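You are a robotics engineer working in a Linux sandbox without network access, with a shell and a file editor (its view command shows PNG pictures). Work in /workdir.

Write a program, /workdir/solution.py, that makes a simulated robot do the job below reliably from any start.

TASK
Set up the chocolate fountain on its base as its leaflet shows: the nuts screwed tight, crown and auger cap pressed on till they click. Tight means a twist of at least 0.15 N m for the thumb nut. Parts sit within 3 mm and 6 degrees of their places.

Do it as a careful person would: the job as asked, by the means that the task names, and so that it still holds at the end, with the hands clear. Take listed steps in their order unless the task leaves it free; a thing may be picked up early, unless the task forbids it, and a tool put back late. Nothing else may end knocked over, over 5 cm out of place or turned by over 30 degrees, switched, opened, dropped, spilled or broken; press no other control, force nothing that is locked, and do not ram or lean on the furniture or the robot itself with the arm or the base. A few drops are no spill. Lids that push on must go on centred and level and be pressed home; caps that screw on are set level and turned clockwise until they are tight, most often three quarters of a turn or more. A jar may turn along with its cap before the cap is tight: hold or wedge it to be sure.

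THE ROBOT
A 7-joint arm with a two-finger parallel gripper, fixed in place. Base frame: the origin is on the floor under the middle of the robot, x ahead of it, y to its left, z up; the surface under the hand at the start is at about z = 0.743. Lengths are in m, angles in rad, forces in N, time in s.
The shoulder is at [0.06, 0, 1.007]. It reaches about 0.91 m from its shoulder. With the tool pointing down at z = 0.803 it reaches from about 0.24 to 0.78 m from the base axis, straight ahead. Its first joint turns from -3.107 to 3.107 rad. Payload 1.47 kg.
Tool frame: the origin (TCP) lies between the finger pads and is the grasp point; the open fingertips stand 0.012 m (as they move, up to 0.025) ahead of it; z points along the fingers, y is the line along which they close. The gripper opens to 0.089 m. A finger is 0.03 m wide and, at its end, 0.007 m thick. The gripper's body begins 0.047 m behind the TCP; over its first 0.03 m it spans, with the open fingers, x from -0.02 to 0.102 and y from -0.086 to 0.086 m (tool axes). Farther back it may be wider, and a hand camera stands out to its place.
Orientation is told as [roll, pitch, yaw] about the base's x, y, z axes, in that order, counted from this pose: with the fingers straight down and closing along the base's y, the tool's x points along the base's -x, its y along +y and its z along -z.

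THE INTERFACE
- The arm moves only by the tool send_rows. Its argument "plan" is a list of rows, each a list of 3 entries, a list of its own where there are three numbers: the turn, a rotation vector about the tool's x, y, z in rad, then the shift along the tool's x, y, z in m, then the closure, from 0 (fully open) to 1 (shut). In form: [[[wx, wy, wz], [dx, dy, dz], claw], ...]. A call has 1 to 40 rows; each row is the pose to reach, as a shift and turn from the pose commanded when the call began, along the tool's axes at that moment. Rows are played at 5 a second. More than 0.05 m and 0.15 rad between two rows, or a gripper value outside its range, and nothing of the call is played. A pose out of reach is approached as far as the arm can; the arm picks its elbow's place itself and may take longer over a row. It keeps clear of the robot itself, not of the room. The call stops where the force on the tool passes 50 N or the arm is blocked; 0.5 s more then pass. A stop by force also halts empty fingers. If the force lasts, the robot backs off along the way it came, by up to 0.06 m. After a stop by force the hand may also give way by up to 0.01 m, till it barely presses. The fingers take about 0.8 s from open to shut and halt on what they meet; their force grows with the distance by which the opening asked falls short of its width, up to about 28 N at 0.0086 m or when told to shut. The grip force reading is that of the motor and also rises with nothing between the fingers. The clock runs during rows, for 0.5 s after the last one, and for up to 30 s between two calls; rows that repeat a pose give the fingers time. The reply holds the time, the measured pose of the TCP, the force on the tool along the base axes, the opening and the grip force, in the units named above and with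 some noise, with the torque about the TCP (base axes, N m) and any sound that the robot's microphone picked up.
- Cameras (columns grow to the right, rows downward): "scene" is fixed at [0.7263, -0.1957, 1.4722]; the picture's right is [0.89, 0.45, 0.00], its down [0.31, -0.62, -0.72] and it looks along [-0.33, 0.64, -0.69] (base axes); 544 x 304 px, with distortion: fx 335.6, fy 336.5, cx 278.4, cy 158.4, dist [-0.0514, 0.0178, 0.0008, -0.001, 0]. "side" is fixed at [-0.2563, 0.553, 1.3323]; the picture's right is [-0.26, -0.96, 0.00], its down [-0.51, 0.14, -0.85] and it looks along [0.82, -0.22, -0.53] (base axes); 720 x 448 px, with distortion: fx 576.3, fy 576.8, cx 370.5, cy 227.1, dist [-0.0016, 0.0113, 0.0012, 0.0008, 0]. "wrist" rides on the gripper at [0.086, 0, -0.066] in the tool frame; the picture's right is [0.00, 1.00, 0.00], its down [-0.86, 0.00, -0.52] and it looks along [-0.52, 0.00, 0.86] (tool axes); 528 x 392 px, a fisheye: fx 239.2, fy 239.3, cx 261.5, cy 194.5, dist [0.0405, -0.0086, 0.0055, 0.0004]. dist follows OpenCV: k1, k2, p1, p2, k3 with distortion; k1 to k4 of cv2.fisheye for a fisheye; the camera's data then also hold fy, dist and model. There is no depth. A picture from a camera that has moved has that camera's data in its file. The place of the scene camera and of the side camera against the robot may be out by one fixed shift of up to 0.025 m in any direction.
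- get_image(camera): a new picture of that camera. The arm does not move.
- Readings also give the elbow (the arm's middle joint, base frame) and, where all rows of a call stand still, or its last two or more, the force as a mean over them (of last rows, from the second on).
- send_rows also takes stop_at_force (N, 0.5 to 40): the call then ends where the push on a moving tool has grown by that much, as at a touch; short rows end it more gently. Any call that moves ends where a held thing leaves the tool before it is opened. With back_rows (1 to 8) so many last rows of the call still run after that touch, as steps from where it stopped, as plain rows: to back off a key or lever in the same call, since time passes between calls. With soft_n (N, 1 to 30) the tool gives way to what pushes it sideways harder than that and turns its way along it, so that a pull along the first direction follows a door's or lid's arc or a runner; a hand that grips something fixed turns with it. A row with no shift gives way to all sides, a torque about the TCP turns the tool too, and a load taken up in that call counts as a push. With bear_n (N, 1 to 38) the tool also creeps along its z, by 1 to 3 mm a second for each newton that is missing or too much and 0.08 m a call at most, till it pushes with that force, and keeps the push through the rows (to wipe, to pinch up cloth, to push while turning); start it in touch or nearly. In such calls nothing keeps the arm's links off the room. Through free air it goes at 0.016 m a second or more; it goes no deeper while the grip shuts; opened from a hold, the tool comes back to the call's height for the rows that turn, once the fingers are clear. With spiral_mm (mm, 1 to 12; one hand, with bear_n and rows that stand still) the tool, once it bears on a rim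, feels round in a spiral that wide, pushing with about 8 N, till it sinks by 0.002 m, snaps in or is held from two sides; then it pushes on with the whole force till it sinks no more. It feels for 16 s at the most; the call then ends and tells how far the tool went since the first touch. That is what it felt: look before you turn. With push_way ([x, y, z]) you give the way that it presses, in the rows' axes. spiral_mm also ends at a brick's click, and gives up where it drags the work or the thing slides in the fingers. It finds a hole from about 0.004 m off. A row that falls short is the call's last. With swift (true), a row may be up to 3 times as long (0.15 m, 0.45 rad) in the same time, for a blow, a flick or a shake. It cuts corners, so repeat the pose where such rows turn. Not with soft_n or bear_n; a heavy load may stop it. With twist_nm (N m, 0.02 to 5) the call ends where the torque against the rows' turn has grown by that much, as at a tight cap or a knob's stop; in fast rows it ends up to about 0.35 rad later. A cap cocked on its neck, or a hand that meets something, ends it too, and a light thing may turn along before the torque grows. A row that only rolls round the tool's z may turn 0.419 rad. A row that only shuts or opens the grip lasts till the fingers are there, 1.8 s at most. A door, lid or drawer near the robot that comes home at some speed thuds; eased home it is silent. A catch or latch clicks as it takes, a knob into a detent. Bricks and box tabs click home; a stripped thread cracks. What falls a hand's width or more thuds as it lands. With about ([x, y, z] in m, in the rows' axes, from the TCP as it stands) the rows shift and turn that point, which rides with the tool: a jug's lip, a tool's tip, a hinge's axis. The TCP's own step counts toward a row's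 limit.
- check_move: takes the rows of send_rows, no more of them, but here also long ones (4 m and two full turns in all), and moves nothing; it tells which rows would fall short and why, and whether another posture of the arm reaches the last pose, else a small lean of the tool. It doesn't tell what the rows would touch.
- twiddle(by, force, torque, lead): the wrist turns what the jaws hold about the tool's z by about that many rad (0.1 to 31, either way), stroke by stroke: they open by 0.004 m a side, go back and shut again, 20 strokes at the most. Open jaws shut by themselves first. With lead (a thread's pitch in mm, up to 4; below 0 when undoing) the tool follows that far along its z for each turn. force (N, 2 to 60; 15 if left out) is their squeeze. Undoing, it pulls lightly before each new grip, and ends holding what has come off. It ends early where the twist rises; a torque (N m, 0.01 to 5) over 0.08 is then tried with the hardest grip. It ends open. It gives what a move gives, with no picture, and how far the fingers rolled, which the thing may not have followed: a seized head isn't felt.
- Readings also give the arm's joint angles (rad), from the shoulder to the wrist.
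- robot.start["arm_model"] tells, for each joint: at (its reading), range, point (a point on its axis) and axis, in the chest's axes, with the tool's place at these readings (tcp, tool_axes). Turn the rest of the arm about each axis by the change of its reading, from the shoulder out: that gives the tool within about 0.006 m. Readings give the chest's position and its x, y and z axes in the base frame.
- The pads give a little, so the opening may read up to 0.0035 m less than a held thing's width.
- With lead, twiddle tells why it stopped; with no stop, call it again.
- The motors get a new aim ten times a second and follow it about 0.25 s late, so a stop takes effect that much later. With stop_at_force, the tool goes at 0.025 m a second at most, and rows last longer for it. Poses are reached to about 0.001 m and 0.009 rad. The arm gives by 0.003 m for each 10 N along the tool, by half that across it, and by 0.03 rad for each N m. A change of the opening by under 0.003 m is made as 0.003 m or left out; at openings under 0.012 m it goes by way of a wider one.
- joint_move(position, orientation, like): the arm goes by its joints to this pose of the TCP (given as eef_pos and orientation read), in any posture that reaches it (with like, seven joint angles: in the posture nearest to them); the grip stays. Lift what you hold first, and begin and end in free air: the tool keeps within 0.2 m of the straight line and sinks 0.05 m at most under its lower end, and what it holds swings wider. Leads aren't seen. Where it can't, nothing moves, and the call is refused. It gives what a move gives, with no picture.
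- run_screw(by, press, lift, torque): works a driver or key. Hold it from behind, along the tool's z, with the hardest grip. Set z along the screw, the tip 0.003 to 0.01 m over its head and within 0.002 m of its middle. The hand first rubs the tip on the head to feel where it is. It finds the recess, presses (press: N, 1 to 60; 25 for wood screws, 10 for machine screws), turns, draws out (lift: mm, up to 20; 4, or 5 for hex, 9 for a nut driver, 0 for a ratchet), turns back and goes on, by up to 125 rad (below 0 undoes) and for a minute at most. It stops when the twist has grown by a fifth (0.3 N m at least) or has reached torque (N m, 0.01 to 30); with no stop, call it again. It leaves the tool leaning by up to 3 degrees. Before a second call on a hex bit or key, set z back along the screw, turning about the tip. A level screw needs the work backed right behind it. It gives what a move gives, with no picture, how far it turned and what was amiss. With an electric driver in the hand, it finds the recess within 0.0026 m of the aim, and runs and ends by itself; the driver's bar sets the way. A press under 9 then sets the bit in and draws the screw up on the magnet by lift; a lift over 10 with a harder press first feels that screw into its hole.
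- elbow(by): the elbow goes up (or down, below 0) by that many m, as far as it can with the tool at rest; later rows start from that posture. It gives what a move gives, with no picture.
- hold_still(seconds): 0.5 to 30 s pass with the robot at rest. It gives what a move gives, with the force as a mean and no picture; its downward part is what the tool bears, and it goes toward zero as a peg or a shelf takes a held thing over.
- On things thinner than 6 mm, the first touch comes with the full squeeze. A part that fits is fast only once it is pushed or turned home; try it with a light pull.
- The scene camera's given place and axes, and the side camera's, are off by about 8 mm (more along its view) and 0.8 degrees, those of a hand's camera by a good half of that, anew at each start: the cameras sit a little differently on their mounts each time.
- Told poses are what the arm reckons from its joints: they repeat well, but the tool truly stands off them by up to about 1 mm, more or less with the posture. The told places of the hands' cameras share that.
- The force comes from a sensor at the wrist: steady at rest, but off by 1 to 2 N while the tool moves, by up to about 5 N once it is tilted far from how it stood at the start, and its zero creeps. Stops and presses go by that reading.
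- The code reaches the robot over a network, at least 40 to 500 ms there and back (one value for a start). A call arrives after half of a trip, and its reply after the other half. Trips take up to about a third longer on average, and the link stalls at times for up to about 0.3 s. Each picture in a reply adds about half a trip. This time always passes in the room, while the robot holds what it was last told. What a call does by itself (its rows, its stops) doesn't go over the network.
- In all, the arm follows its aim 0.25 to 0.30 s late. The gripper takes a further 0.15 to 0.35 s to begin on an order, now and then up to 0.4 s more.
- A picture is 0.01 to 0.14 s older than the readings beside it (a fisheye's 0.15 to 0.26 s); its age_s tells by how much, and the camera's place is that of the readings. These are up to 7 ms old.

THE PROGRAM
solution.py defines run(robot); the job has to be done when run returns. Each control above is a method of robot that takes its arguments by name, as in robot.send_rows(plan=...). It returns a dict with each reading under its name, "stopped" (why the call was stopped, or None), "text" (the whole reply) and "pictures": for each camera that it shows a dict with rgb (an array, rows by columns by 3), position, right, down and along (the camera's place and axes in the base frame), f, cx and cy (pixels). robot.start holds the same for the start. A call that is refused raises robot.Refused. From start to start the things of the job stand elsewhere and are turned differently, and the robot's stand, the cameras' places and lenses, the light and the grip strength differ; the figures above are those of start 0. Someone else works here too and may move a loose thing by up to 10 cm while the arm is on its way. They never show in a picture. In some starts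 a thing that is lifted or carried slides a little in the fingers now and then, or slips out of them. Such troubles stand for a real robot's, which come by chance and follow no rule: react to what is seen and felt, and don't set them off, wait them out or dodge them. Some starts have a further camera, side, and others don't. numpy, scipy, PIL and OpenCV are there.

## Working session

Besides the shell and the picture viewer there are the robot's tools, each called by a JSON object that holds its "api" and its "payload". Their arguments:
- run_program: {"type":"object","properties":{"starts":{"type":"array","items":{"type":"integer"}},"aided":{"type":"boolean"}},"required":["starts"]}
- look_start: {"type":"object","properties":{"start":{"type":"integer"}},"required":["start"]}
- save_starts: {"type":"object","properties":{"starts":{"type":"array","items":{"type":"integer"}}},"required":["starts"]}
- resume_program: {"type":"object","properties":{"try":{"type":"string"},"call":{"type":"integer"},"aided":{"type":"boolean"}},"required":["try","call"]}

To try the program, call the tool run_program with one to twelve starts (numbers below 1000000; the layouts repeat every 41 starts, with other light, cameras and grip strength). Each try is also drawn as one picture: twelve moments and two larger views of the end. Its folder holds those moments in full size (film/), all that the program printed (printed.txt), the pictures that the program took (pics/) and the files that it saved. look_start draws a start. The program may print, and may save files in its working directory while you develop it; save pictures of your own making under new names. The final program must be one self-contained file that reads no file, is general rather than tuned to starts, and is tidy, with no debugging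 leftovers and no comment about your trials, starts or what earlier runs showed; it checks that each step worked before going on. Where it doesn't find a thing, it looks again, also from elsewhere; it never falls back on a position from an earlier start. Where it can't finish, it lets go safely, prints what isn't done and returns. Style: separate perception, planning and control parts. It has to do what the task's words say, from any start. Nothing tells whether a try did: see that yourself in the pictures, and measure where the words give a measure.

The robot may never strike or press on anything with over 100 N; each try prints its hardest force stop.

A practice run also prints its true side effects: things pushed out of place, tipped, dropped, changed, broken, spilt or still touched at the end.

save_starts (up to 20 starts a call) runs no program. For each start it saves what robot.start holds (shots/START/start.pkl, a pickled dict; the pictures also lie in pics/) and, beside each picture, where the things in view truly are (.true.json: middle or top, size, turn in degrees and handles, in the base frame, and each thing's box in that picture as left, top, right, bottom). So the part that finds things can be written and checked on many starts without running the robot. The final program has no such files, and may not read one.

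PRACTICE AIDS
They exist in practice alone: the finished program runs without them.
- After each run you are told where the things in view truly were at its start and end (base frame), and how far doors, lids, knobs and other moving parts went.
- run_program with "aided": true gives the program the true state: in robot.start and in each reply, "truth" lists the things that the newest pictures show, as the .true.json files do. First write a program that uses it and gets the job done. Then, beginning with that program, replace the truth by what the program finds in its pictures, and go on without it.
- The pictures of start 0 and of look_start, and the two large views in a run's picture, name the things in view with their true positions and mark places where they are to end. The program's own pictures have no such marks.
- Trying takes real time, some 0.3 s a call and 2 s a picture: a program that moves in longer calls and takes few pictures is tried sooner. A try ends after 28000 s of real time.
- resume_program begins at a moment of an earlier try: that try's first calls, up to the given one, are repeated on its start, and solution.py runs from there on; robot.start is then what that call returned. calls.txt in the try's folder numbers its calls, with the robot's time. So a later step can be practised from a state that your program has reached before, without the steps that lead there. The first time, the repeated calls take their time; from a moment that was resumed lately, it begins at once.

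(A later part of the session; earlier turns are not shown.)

```bash
cd /workdir && wc -l dev/src/*.py && ls
```

```text
    16 dev/src/00_head.py
   114 dev/src/10_geometry.py
   239 dev/src/20_shapes.py
    79 dev/src/30_views.py
   244 dev/src/31_fit.py
   273 dev/src/32_search.py
    59 dev/src/33_scene.py
    80 dev/src/34_tracking.py
    80 dev/src/41_kinematics.py
   458 dev/src/42_planner.py
   140 dev/src/50_arm.py
   342 dev/src/60_worker.py
   398 dev/src/70_job.py
  2522 total
__pycache__
dev
log.txt
mont.py
pics
runs
shots
solution.py
start0
tmp
up.py
```

```bash
cd /workdir && cat dev/src/00_head.py dev/src/10_geometry.py dev/src/20_shapes.py | head -420
```

```text
"""Sets up the chocolate fountain on its base, in the order of its leaflet.

The order is: shaft seal, auger, tower, three thumb nuts, crumb screen, the four tiers from
the largest to the smallest, crown, auger cap.

The file has five parts: geometry and shapes, perception, planning, control, and the job.
Lengths are in m unless a table says mm, angles in rad, forces in N.
"""
import contextlib
import itertools

import cv2
import numpy as np
from scipy.ndimage import distance_transform_edt, gaussian_filter1d
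from scipy.optimize import least_squares
from scipy.spatial.transform import Rotation
# ======================================================================================
# Geometry
# ======================================================================================

MM = 0.001
DEG = np.pi / 180
UP = np.array([0.0, 0.0, 1.0])
TABLE_Z = 0.743


class Trouble(Exception):
    """A step cannot go on as planned."""


def rotation(vector):
    return Rotation.from_rotvec(vector).as_matrix()


def rotation_vector(matrix):
    return Rotation.from_matrix(matrix).as_rotvec()


def direction(heading):
    """The level unit vector (or vectors) with that heading."""
    heading = np.asarray(heading, float)
    return np.stack([np.cos(heading), np.sin(heading), 0 * heading], -1)


def heading_of(vector):
    return np.arctan2(vector[..., 1], vector[..., 0])


def wrap(angle, period=2 * np.pi):
    return (angle + period / 2) % period - period / 2


def norm(vectors):
    return np.linalg.norm(vectors, axis=-1)


def unit(vectors):
    return vectors / (norm(vectors)[..., None] + 1e-12)


def level(vector):
    return vector * [1.0, 1.0, 0.0]


def attitude(heading, lean=0.0):
    """Tool axes with the camera toward `heading`; with `lean` the fingers point that way too."""
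    return rotation(heading * UP) @ np.diag([1.0, -1.0, -1.0]) @ rotation([0.0, lean, 0.0])


class Pose:
    """A place p and axes R. `a @ b` chains two poses, `a @ points` carries points out of a."""

    def __init__(self, p=(0.0, 0.0, 0.0), R=np.eye(3)):
        self.p = np.array(p, float)
        R = np.asarray(R, float)
        self.R = 1.5 * R - 0.5 * R @ R.T @ R  # keeps rounding errors from growing

    def __matmul__(self, other):
        if isinstance(other, Pose):
            return Pose(self.p + self.R @ other.p, self.R @ other.R)
        return np.asarray(other, float) @ self.R.T + self.p

    def inverse(self):
        return Pose(-self.p @ self.R, self.R.T)

    def shifted(self, shift):
        return Pose(self.p + shift, self.R)

    def turned(self, vector, centre):
        """This pose after a turn by a rotation vector about a point."""
        turn = rotation(vector)
        return Pose(centre + turn @ (self.p - centre), turn @ self.R)

    def toward(self, goal, share):
        turn = rotation_vector(self.R.T @ goal.R)
        return Pose(self.p + share * (goal.p - self.p), self.R @ rotation(share * turn))

    def gap(self, other):
        """The distance and the angle to another pose."""
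        return norm(other.p - self.p), norm(rotation_vector(self.R.T @ other.R))

    @property
    def axis(self):
        return self.R[:, 2]

    @property
    def tilt(self):
        return np.arccos(np.clip(self.R[2, 2], -1, 1))

    @property
    def yaw(self):
        return np.arctan2(self.R[1, 0] - self.R[0, 1], self.R[0, 0] + self.R[1, 1])


def upright(p, yaw=0.0):
    return Pose(p, rotation(yaw * UP))


def spun(pose, yaws):
    """A pose turned about its own axis by each angle."""
    return [pose @ upright([0, 0, 0], yaw) for yaw in yaws]


def line(start, goal, step=0.04, turn=0.12):
    """Poses on the straight way from start (left out) to goal."""
    distance, angle = start.gap(goal)
    count = int(np.ceil(max(distance / step, angle / turn, 1)))
    return [start.toward(goal, k / count) for k in range(1, count + 1)]


# ======================================================================================
# Shapes of the parts and of the hand
# ======================================================================================


def stroke(corners, spacing=2 * MM):
    """Points and directions along a chain of straight edges."""
    points, tangents = [], []
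    for a, b in itertools.pairwise(np.asarray(corners, float)):
        count = max(1, round(norm(b - a) / spacing))
        points.append(a + np.outer((np.arange(count) + 0.5) / count, b - a))
        tangents.append(np.tile(unit(b - a), (count, 1)))
    return np.concatenate(points), np.concatenate(tangents)


def circle(radius, height, centre=np.zeros(3)):
    """Points and directions along a level circle."""
    angles = np.linspace(0, 2 * np.pi, int(np.clip(4.5 * radius / MM, 16, 120)), endpoint=False)
    return centre + radius * direction(angles) + height * UP, direction(angles + np.pi / 2)


def joined(edges):
    return tuple(np.concatenate(column) for column in zip(*edges))


def tube(inner, outer, bottom, top):
    return [(inner, bottom), (outer, bottom), (outer, top), (inner, top)]


class Turned:
    """A body of revolution. The outline runs outward, up and back in, as (radius, height) in mm."""

    def __init__(self, outline, rings=(), at=(0, 0, 0), sides=True):
        self.outline = MM * np.array(outline, float)
        self.at = MM * np.array(at, float)
        self.rings = [circle(MM * radius, MM * height, self.at) for radius, height in rings]
        self.sides = sides
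        self.start = self.outline
        self.run = np.roll(self.outline, -1, 0) - self.outline

    def edges(self, eye):
        """The rings, and the lines where the sides turn away from an eye."""
        eye = eye - self.at
        edges = list(self.rings)
        for (radius, height), (widening, rise) in zip(self.start, self.run):
            if not self.sides or rise < 3 * MM or radius == 0:
                continue
            cosine = (radius + widening / rise * (eye[2] - height)) / (np.hypot(*eye[:2]) + 1e-9)
            if abs(cosine) < 0.95:
                for way in direction(heading_of(eye) + np.arccos(cosine) * np.array([-1, 1])):
                    foot = self.at + radius * way + height * UP
                    edges.append(stroke([foot, foot + widening * way + rise * UP]))
        return edges

    def hides(self, eye, points):
        """Which points lie behind this body, seen from the eye."""
        eye, rays = eye - self.at, (points - eye)[:, None]
        (radius, height), (widening, rise) = self.start.T, self.run.T
        rise = np.where(rise == 0, 1e-5, rise)
        slope = widening / rise
        at_eye, growth = radius + slope * (eye[2] - height), slope * rays[..., 2]
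        a = rays[..., 0] ** 2 + rays[..., 1] ** 2 - growth ** 2
        b = rays[..., 0] * eye[0] + rays[..., 1] * eye[1] - at_eye * growth
        c = eye[0] ** 2 + eye[1] ** 2 - at_eye ** 2
        root = np.sqrt(np.maximum(b * b - a * c, 0))
        hidden = np.zeros(len(points), bool)
        for sign in (-1, 1):
            t = (sign * root - b) / (a + 1e-15)
            share = (eye[2] + t * rays[..., 2] - height) / rise
            hidden |= ((root > 0) & (t > 0) & ((1 - t) * norm(rays) > 1.5 * MM)
                       & (share > 0) & (share < 1)).any(1)
        return hidden


class Flight:
    """The auger's screw blade. Its upper end points along x."""

    RADIUS, PITCH, BOTTOM, TOP = 13 * MM, 16 * MM, 17 * MM, 145 * MM

    def __init__(self):
        self.at = np.zeros(3)
        self.outline = np.array(tube(0, self.RADIUS, 0, self.TOP))
        angles = -np.arange(0, 2 * np.pi * (self.TOP - self.BOTTOM) / self.PITCH, 0.25)
        rim = self.RADIUS * direction(angles) + np.outer(self.TOP + angles / (2 * np.pi) * self.PITCH, UP)
        self.lines = [stroke(rim, 1), stroke([rim[0], rim[0] - [7 * MM, 0, 0]], 0.5 * MM)]

    def edges(self, eye):
        return self.lines

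    def hides(self, eye, points):
        way = unit(eye - points)
        reach = 2 * self.RADIUS / np.maximum(norm(level(way)), 0.2)
        nearest = np.maximum(-(level(points) * way).sum(1) / (norm(level(way)) ** 2 + 1e-6) - reach / 2, 2 * MM)
        path = points[:, None] + (nearest[:, None] + np.outer(reach, np.linspace(0, 1, 16)))[..., None] * way[:, None]
        inside = (norm(level(path)) < self.RADIUS - 0.3 * MM) & (path[..., 2] < self.TOP) & (path[..., 2] > self.BOTTOM)
        sheet = np.floor((path[..., 2] - self.TOP) / self.PITCH - np.unwrap(heading_of(path)) / (2 * np.pi))
        return ((np.diff(sheet) != 0) & inside[:, 1:] & inside[:, :-1]).any(1)


class Shape:
    """A part: turned bodies, further edges and a coloured face, about its upright axis."""

    MARGIN = 60  # mm round the part for which its distance is tabled

    def __init__(self, name, bodies, lines=(), period=0.0, marks=(), colour=None, skirt=(), rests=()):
        self.name, self.bodies, self.lines = name, bodies, list(lines)
        self.period = period  # the turn after which it looks the same; 0 if it is round
        self.marks = MM * np.array(marks)  # circles to search for: edges, or of the part's colour
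        self.colour = colour
        self.rests = DEG * np.array(rests)  # for small parts: the tilts at which they can lie still
        outlines = [body.outline for body in bodies if not body.at.any()]
        outlines += [MM * np.array(skirt, float)] if skirt else []
        self.corners = np.concatenate(outlines)
        self.radius, self.top, self.bottom = *self.corners.max(0), self.corners[:, 1].min()
        self.middle = (self.top + self.bottom) / 2 * UP
        self._table = self._distances(outlines)

    def _distances(self, outlines):
        size = np.array([self.top - self.bottom, self.radius]) / MM + self.MARGIN
        solid = np.zeros(size.astype(int), np.uint8)
        for outline in outlines:
            cv2.fillPoly(solid, [np.round((outline - [0, self.bottom]) / MM).astype(np.int32)], 1)
        solid = np.maximum.accumulate(solid[::-1])[::-1]
        return MM * (distance_transform_edt(solid == 0) - distance_transform_edt(solid))

    def distance(self, points):
        """How far points are from the part and all that is under it."""
        rows = np.round((points[..., 2] - self.bottom) / MM).astype(int)
        columns = np.round(np.hypot(points[..., 0], points[..., 1]) / MM).astype(int)
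        distance = self._table[np.clip(rows, 0, len(self._table) - 1), np.minimum(columns, self._table.shape[1] - 1)]
        for stud in (body for body in self.bodies if body.at.any()):
            radius, top = stud.outline.max(0)
            distance = np.minimum(distance, np.maximum(norm(level(points - stud.at)) - radius - 1 * MM, points[..., 2] - top))
        return distance

    def depth(self, tilt):
        """How far its lowest point is under its middle when it is tilted."""
        return ((self.corners - self.middle[1:]) @ [np.sin(tilt), -np.cos(tilt)]).max()

    def edges(self, eye, telling=False):
        """The edges as seen from an eye; with `telling`, only those that show how it is turned."""
        bodies = [body for body in self.bodies if not telling or body.at.any() or isinstance(body, Flight)]
        return joined(self.lines + [edge for body in bodies for edge in body.edges(eye)])

    def hides(self, eye, points):
        return np.any([body.hides(eye, points) for body in self.bodies], 0)


STUD_CIRCLE = 49.0
STUD_HEADINGS = np.array([0, 120, 240]) * DEG


def base_shape():
    """Its origin is the middle of the bowl's floor; x points to a stud."""
    bowl = Turned([(0, -72), (66, -72), (66, -3), (73, -3), (93.5, 19.5), (90.5, 21.5), (70.8, 0), (0, 0)],
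                  [(70.8, 0), (90.5, 21.5), (93.5, 19.5)], sides=False)
    studs = [Turned(tube(0, 2.75, 0, 17.5), [(2.75, 0), (2.75, 17.5)], STUD_CIRCLE * way)
             for way in direction(STUD_HEADINGS)]
    shaft = Turned(tube(0, 5, 0, 10), [(5, 0), (5, 10)])
    square = Turned(tube(0, 4, 10, 24), sides=False)
    return Shape("base", [bowl, shaft, square] + studs, period=120 * DEG, marks=[(70.8, 0), (93.5, 19.5)])


def auger_shape():
    core = Turned([(0, 0), (9, 0), (9, 16), (5, 16), (5, 146), (3, 146), (3, 161), (2, 162), (0, 162)],
                  [(9, 0), (5, 146), (3, 161)])
    return Shape("auger", [core, Flight()], period=360 * DEG, marks=[(8, 138), (6, 75)], colour="white")


def tower_shape():
    """x points along one of its feet."""
    heights, radii = [12, 50, 78, 106, 134, 157], [26.1, 23.8, 21.6, 19.4, 17.1]
    wall = [(radius, heights[k + end]) for k, radius in enumerate(radii) for end in (0, 1)]
    ledges = [(radius - 0.3, height) for radius, height in wall[1:-1:2]]
    body = Turned([(14.2, 12)] + wall + [(16.2, 158), (14.2, 158)], [wall[0], (16.2, 158), (14.2, 158)] + ledges)
    lines = []
    for heading in STUD_HEADINGS:
        turn = rotation(heading * UP)
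        for side in (-1, 1):
            foot = [(38, 8.5 * side, 3.5), (55, 8.5 * side, 3.5), (59, 5 * side, 3.5), (59, 0, 3.5)]
            lines.append(stroke(MM * np.array(foot) @ turn.T, 1.3 * MM))
        lines.append(circle(3.3 * MM, 3.5 * MM, STUD_CIRCLE * MM * turn[:, 0]))
    return Shape("tower", [body], lines, 120 * DEG, marks=[(14.2, 158), (16.5, 158), (19.2, 134)],
                 skirt=[(0, 0), (60, 0), (60, 4), (38, 4), (28, 20), (0, 20)])


def tier_shape(name, bore, collar, rim):
    """The skirt mirrors what is round it, so only the collar's edges are relied on."""
    skirt = [(rim - 1.5, 0), (rim, 1), ((2 * rim + collar) / 3, 9.5), (collar, 17)]
    rings = [(collar, 17), (collar, 27), (bore, 27), (bore, 15.4)]
    return Shape(name, [Turned(skirt + rings[1:], rings)], marks=rings[1:3])


BASE = base_shape()
SEAL = Shape("shaft seal", [Turned(tube(5.2, 11, 0, 10), [(11, 0), (11, 10), (5.2, 10), (5.2, 0)])],
             marks=[(8, 10)], colour="red", rests=[0, 90])
AUGER = auger_shape()
TOWER = tower_shape()
NUT = Shape("thumb nut", [Turned([(3.1, 0), (7.5, 0), (7.5, 6), (10.6, 6), (10.6, 16), (3.1, 16)],
                                 [(3.1, 0), (7.5, 0), (10.6, 6), (10.4, 16), (3.1, 16)])],
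            marks=[(7, 16)], colour="dark", rests=[0, 54, 90, 180])
SCREEN = Shape("crumb screen", [Turned(tube(66.5, 69.5, 0, 24), tube(66.5, 69.5, 0, 24))],
               marks=[(66.5, 24), (69.5, 24)])
TIERS = [tier_shape("largest tier", 24.3, 27.7, 61), tier_shape("large tier", 22.1, 25.4, 52),
         tier_shape("small tier", 19.9, 23.2, 43), tier_shape("smallest tier", 17.7, 21, 35)]
CROWN = Shape("crown", [Turned([(17.5, 0), (21, 0), (21, 8), (28, 20), (28, 22), (25.2, 22), (17.6, 11), (9.9, 11),
                                (9.9, 8), (17.5, 8)], [(28, 22), (25.2, 22), (17.6, 11), (9.9, 11)], sides=False)],
              marks=[(28, 22), (9.9, 11)])
CAP = Shape("auger cap", [Turned([(0, 0), (12.9, 0), (12.9, 25.5), (11, 28), (0, 28)], [(12.9, 0), (12.9, 25.5)])],
            marks=[(8, 27)], colour="white", rests=[0, 90])
SMALL = [CAP, SEAL, NUT]

FULL_OPENING = 0.0888
EMPTY = 1.2 * MM  # shut fingers that read less hold nothing


def tip_reach(width):
    """How far the fingertips stand ahead of the TCP at an opening."""
    swing = 0.035465 - (FULL_OPENING - width) / 2
    return np.sqrt(0.055 ** 2 - swing ** 2) - 0.029939


def hand_boxes(width):
    """The hand as boxes in the tool frame: (lowest corner, highest corner) of each."""
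    pad, tip = width / 2 / MM, tip_reach(width) / MM
    knuckle = 57 + 0.66 * pad
    finger = [((-16, pad, tip - 40), (16, pad + 7, tip)),
              ((-9, pad + 7, tip - 40), (9, pad + 14, tip - 10)),
              ((-20, pad, tip - 56), (20, pad + 24, tip - 34)),
              ((-20, max(pad - 22, 0), -60), (20, pad + 32, tip - 48)),
              ((-12, pad, -75), (12, knuckle, -38))]
    other = [((x0, -y1, z0), (x1, -y0, z1)) for (x0, y0, z0), (x1, y1, z1) in finger]
    body = [((-24, -52, -80), (24, 52, -46)), ((-31, -52, -120), (31, 52, -80)),
            ((-38, -52, -190), (38, 52, -120)), ((-57, -16, -120), (-31, 16, -82))]
    camera = [((78, -14, -101), (112, 14, -66)), ((55, -10, -118), (85, 10, -88)),
              ((31, -10, -130), (58, 10, -105))]
    return MM * np.array(finger + other + body + camera, float)
```

```bash
cd /workdir && cat dev/src/30_views.py dev/src/31_fit.py
```

```text
# ======================================================================================
# Perception
# ======================================================================================

CAMERA_PITCH = np.arcsin(0.51693)
CAMERA_MOUNT = Pose([0.0864, 0.0, -0.0669],
                    [[0, -np.cos(CAMERA_PITCH), -np.sin(CAMERA_PITCH)],
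                     [1, 0, 0],
                     [0, -np.sin(CAMERA_PITCH), np.cos(CAMERA_PITCH)]])
MAT_SIZE = np.array([0.59, 0.38])
MAT_THICKNESS = 6 * MM


def nudged(pose, change):
    """A pose after a small shift and turn, six numbers along its own axes."""
    return pose @ Pose(change[:3], rotation(change[3:6]))


def sample(image, pixels, how=cv2.INTER_LINEAR):
    """The image's values at pixel places given in an array of any shape."""
    flat = pixels.reshape(-1, 2).astype(np.float32)
    grid = np.resize(flat, (len(flat) // 1024 + 1, 1024, 2))
    values = cv2.remap(image, grid[..., 0], grid[..., 1], how)
    return values.reshape(1024 * len(grid), -1)[:len(flat)].reshape(pixels.shape[:-1] + image.shape[2:])


class Picture:
    """A picture with its camera's lens and place."""

    def __init__(self, data):
        self.rgb = np.ascontiguousarray(data["rgb"])
        self.focus = np.array([data["f"], data.get("fy", data["f"])])
        self.centre = np.array([data["cx"], data["cy"]])
        self.fisheye = data.get("model") == "fisheye"
        bend = np.array(data.get("dist", np.zeros(4)), float)
        self.bend = bend[:4] if self.fisheye else np.r_[bend[:2], 0, 0]
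        self.camera = Pose(data["position"], np.c_[data["right"], data["down"], data["along"]])

    def pixels(self, points, camera=None):
        camera = camera or self.camera
        q = (points - camera.p) @ camera.R
        off_axis = np.hypot(q[..., 0], q[..., 1]) + 1e-12
        if self.fisheye:
            t = np.arctan2(off_axis, q[..., 2])
        else:
            t = np.minimum(off_axis / np.maximum(q[..., 2], 1e-6), 3.0)
        t2, k = t * t, self.bend
        bent = t * (1 + t2 * (k[0] + t2 * (k[1] + t2 * (k[2] + t2 * k[3]))))
        return q[..., :2] * (bent / off_axis)[..., None] * self.focus + self.centre


def is_blue(colours):
    red, green, blue = np.moveaxis(colours + 1.0, -1, 0)
    return (blue > 1.2 * red) & (green > 1.12 * red) & (blue < 1.5 * green) & (blue > 30)


def find_mat(pictures):
    """The pose of the blue mat, x along its length: the rectangle that covers most blue. Or None."""
    cell, half = 0.005, 240
    steps = cell * np.arange(-half, half + 1)
    x, y = np.meshgrid(steps, steps)
    ground = np.stack([x, y, np.full_like(x, TABLE_Z)], -1)
    votes = np.zeros(x.shape, np.float32)
    for picture in pictures:
        smooth = cv2.GaussianBlur(picture.rgb, (0, 0), 1)
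        votes += is_blue(sample(smooth, picture.pixels(ground)))
    votes = np.minimum(votes, 2) ** 2
    box = tuple(int(size) for size in MAT_SIZE / cell // 2 * 2 + 1)
    best = (0.3, None)
    for degrees in range(180):
        turn = cv2.getRotationMatrix2D((half, half), degrees, 1)
        cover = cv2.blur(cv2.warpAffine(votes, turn, votes.shape), box)
        row, column = np.unravel_index(cover.argmax(), cover.shape)
        if cover[row, column] > best[0]:
            axes = upright([0, 0, TABLE_Z], degrees * DEG)
            best = (cover[row, column], axes @ Pose([steps[column], steps[row], 0]))
    return best[1]


class Thing:
    """A part in the room."""

    def __init__(self, shape, pose):
        self.shape, self.pose = shape, pose
        self.share = 0.0  # how much of its outline was found when it was last looked for

    @property
    def middle(self):
        return self.pose @ self.shape.middle

    @property
    def toppled(self):
        return self.pose.tilt > 30 * DEG

    def distance(self, points):
        local = self.pose.inverse() @ points
        distance = self.shape.distance(local)
        return np.maximum(distance, -local[..., 2]) if self.toppled else distance

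    def hides(self, eye, points):
        inverse = self.pose.inverse()
        return self.shape.hides(inverse @ eye, inverse @ points)

    def edges(self, eye, telling=False):
        points, tangents = self.shape.edges(self.pose.inverse() @ eye, telling)
        return self.pose @ points, tangents @ self.pose.R.T


def carry(things, pose):
    """Moves things as one, so that the first gets to a pose."""
    change = pose @ things[0].pose.inverse()
    for thing in things:
        thing.pose = change @ thing.pose


class View(Picture):
    """A picture of the hand's camera, with the hand's pose and opening."""

    GAMMA = 1.5
    STEP = 0.25  # pixels between the samples across an edge

    def __init__(self, data, tool, width, mount):
        super().__init__(data)
        self.tool, self.width = tool, width
        self.camera = tool @ mount
        self.light = (self.rgb.astype(np.float32) / 255) ** self.GAMMA

    def framed(self, pixels, border=5):
        size = np.array(self.rgb.shape[1::-1])
        return ((pixels > border) & (pixels < size - border)).all(-1) & (norm(pixels - self.centre) < 255)

    def behind_hand(self, points, margin=1 * MM):
        inverse = self.tool.inverse()
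        eye = inverse @ self.camera.p
        rays = (inverse @ points - eye)[:, None, None] + 1e-12
        boxes = hand_boxes(self.width)[:-3] + margin * np.array([[-1], [1]])
        crossings = (boxes - eye) / rays
        entry, leave = crossings.min(2).max(2), crossings.max(2).min(2)
        return ((entry < leave) & (entry < 1) & (leave > 0)).any(1)

    def sees(self, points, things):
        seen = self.framed(self.pixels(points)) & ~self.behind_hand(points)
        eye = self.camera.p
        for thing in things:
            size = np.hypot(thing.shape.radius, (thing.shape.top - thing.shape.bottom) / 2)
            near = np.flatnonzero(seen & (norm(np.cross(unit(points - eye), thing.middle - eye)) < size))
            if len(near):
                seen[near] = ~thing.hides(eye, points[near])
        return seen

    def shows(self, thing, others):
        """Whether enough of a part is in sight to judge it by."""
        points = thing.edges(self.camera.p)[0]
        return self.sees(points[~thing.hides(self.camera.p, points)], others).mean() > 0.3

    def edge_strength(self, pixels, normals, reach, brightening=False):
        """Along each normal: how strong an edge lies at each offset, from 0 to 1."""
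        offsets = np.arange(-reach, reach + self.STEP / 2, self.STEP)
        across = pixels[:, None] + offsets[:, None] * normals[:, None]
        along = 1.2 * np.c_[-normals[:, 1], normals[:, 0]][:, None]
        left, middle, right = (sample(self.light, across + side * along, cv2.INTER_CUBIC) for side in (-1, 0, 1))
        mean, blur = (left + middle + right) / 3, 0.6 / self.STEP
        slopes = gaussian_filter1d(mean, blur, axis=1, order=1) / self.STEP
        slope = slopes.sum(2) / np.sqrt(3) if brightening else norm(slopes)
        skew = norm(gaussian_filter1d(right - left, blur, axis=1)) / 2.4
        grey_levels = (slope - 0.7 * skew) * 100 / np.cbrt(np.abs(mean).mean(2) + 0.003)
        peaks = np.zeros(slope.shape, bool)
        peaks[:, 2:-2] = (slope[:, 2:-2] > slope[:, 1:-3]) & (slope[:, 2:-2] >= slope[:, 3:-1])
        return np.where(peaks, np.tanh(np.clip(grey_levels - 1, 0, None) / 6), 0)


class Trace:
    """Edges of a model in a view. `locate(x, points)` gives their pixels for the unknowns x."""

    def __init__(self, view, locate, points, tangents, brighter=None, weight=1.0):
        self.view, self.locate, self.points, self.tangents = view, locate, points, tangents
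        self.brighter = brighter  # where given, the way in which the picture gets brighter
        self.weight = weight

    def linearised(self, x, spread):
        """The pixels, their normals, and how far they move along those for each unknown."""
        pixels = self.locate(x, self.points)
        tangents = unit(self.locate(x, self.points + 1e-4 * self.tangents) - pixels)
        normals = np.c_[tangents[:, 1], -tangents[:, 0]]
        if self.brighter is not None:
            way = self.locate(x, self.points + 1e-4 * self.brighter) - pixels
            normals *= np.sign((way * normals).sum(1))[:, None]
        moves = [((self.locate(x + 0.01 * step, self.points) - pixels) * normals).sum(1) / 0.01
                 for step in np.diag(spread)]
        return pixels, normals, np.transpose(moves)


def align(traces_at, spread, rounds=3, tries=3000, start=None):
    """The unknowns that put a model's edges on the pictures' edges, and the share that then fit.

    The unknowns are expected within `spread` of zero. Many guesses are scored against edges
    looked up along the model's normals; the best are drawn to the nearest edges.
    """
    spread = np.array(spread, float) + 1e-9
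    x = np.zeros(len(spread)) if start is None else np.array(start, float)
    random = np.random.default_rng(0)
    share = 0.0
    for scale in 0.35 ** np.arange(rounds):
        traces = [trace for trace in traces_at(x) if len(trace.points)]
        if sum(len(trace.points) for trace in traces) < 12:
            return x, 0.0
        linear = [trace.linearised(x, spread) for trace in traces]
        moves = np.concatenate([part[2] for part in linear]).astype(np.float32)
        reach = int(np.clip(2.2 * scale * np.percentile(norm(moves), 90) + 3, 4, 30))
        strength = np.concatenate([trace.view.edge_strength(pixels, normals, reach, trace.brighter is not None)
                                   for trace, (pixels, normals, _) in zip(traces, linear)])
        weights = np.concatenate([np.full(len(trace.points), trace.weight) for trace in traces])
        guesses = scale * random.standard_normal((int(tries * scale) + 1, len(x))).astype(np.float32)
        guesses[0] = 0
        step, share = _best_step(strength * weights[:, None], moves, guesses, x / spread)
        x = x + step * spread
        share /= weights.sum()
    return x, share


def _best_step(strength, moves, guesses, offset):
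    count, length = strength.shape
    places = View.STEP * (np.arange(length) - length // 2)
    evidence = 0.3  # neighbouring points of an edge do not count as independent

    def look_up(table, steps, points=np.arange(count)):
        columns = np.rint(steps @ moves[points].T / View.STEP).astype(int) + length // 2
        return table[points, np.clip(columns, 0, length - 1)]

    def merit(gain, steps, points=np.arange(count)):
        fitting = look_up(np.minimum(gain, strength.max()), steps, points).mean(1) * count
        return evidence * fitting - 0.5 * ((steps + offset) ** 2).sum(1), fitting

    steps = guesses
    for blur, kept in ((1.4, 24), (0.9, 8), (0.6, 3)):
        kernel = np.exp(-0.5 * ((places[:, None] - places) / blur) ** 2)
        gain = strength @ kernel
        target = (strength * places) @ kernel / (gain + 1e-9)
        some = np.arange(0, count, 1 + count // 500)
        steps = steps[np.argsort(-merit(gain, steps, some)[0])[:kept]]
        for _ in range(8):
            pull = evidence / blur ** 2 * look_up(np.minimum(gain, strength.max()), steps)
            normal = (pull[:, None] * moves.T) @ moves + np.eye(len(offset))
            steps = np.linalg.solve(normal, ((pull * look_up(target, steps)) @ moves - offset)[..., None])[..., 0]
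    merits, fitting = merit(gain, steps)
    return steps[merits.argmax()], fitting[merits.argmax()]


def fit(things, views, others, spread, frame=None, telling=False, **options):
    """Moves things as one onto their edges in the views; gives the share of edges that fit.

    `spread` is how far they may shift along and turn about the axes of `frame`.
    """
    frame = frame or Pose(things[0].pose.p)
    carried = [frame.inverse() @ thing.pose for thing in things]

    def place(x):
        for thing, pose in zip(things, carried):
            thing.pose = nudged(frame, x) @ pose

    def traces_at(x):
        place(x)
        inverse = nudged(frame, x).inverse()
        for view in views:
            points, tangents = joined([thing.edges(view.camera.p, telling) for thing in things
                                       if thing.shape.period or not telling])
            seen = view.sees(points, things + others)
            yield Trace(view, lambda x, points, view=view: view.pixels(nudged(frame, x) @ points),
                        inverse @ points[seen], tangents[seen] @ inverse.R.T)

    x, share = align(traces_at, spread, **options)
    place(x)
    return share


def finger_edges(width):
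    """Edges of the dark fingers against the room: points, directions, and the way outward."""
    pad, tip = width / 2 / MM + 0.05, tip_reach(width) / MM
    edges = []
    for side in (-1, 1):
        lines = [((16.23, pad + 6.79, tip - 4), (16.23, pad + 6.79, tip - 12), (1, 1, 0)),
                 ((15, pad + 3.2, tip - 1.7), (15, pad + 5.5, tip - 1.7), (1, 0, 1))]
        if width > 0.03:
            lines += [((-10, pad, tip - 1.62), (10, pad, tip - 1.62), (0, -1, 1)),
                      ((-14.66, pad, tip - 6), (-14.66, pad, tip - 34), (-1, -1, 0))]
        for a, b, outward in lines:
            points, tangents = stroke(MM * np.array([a, b]) * [1, side, 1], 0.9 * MM)
            edges.append((points, tangents, np.tile(np.multiply(outward, [1, side, 1]), (len(points), 1))))
    return joined(edges)


def calibrate(views, mount, spread, things=(), others=()):
    """The camera's true place on the hand: from the fingers, and from things seen from many sides."""
    poses = [thing.pose for thing in things]
    palm = stroke(MM * np.array([(20.83, -16, -46.06), (20.83, 16, -46.06)]))

    def traces_at(x):
        for view in views:
            def on_hand(x, points, view=view):
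                return view.pixels(points, nudged(mount, x))

            view.camera = view.tool @ nudged(mount, x)
            yield Trace(view, on_hand, *finger_edges(view.width), weight=2 / len(views))
            yield Trace(view, on_hand, *palm, weight=2 / len(views))
        for k, (thing, pose) in enumerate(zip(things, poses)):
            thing.pose = pose.shifted(x[6 + 3 * k:9 + 3 * k])
            for view in views:
                def in_room(x, points, view=view, k=k):
                    return view.pixels(points + x[6 + 3 * k:9 + 3 * k], view.tool @ nudged(mount, x))

                points, tangents = thing.edges(view.camera.p)
                seen = view.sees(points, list(things) + list(others))
                yield Trace(view, in_room, points[seen] - x[6 + 3 * k:9 + 3 * k], tangents[seen])

    x, share = align(traces_at, list(spread) + [1.5 * MM, 1.5 * MM, 0.7 * MM] * len(things),
                     tries=300 if things else 20000)
    for view in views:
        view.camera = view.tool @ nudged(mount, x)
    for k, (thing, pose) in enumerate(zip(things, poses)):
        thing.pose = pose.shifted(x[6 + 3 * k:9 + 3 * k])
    return nudged(mount, x), share
```

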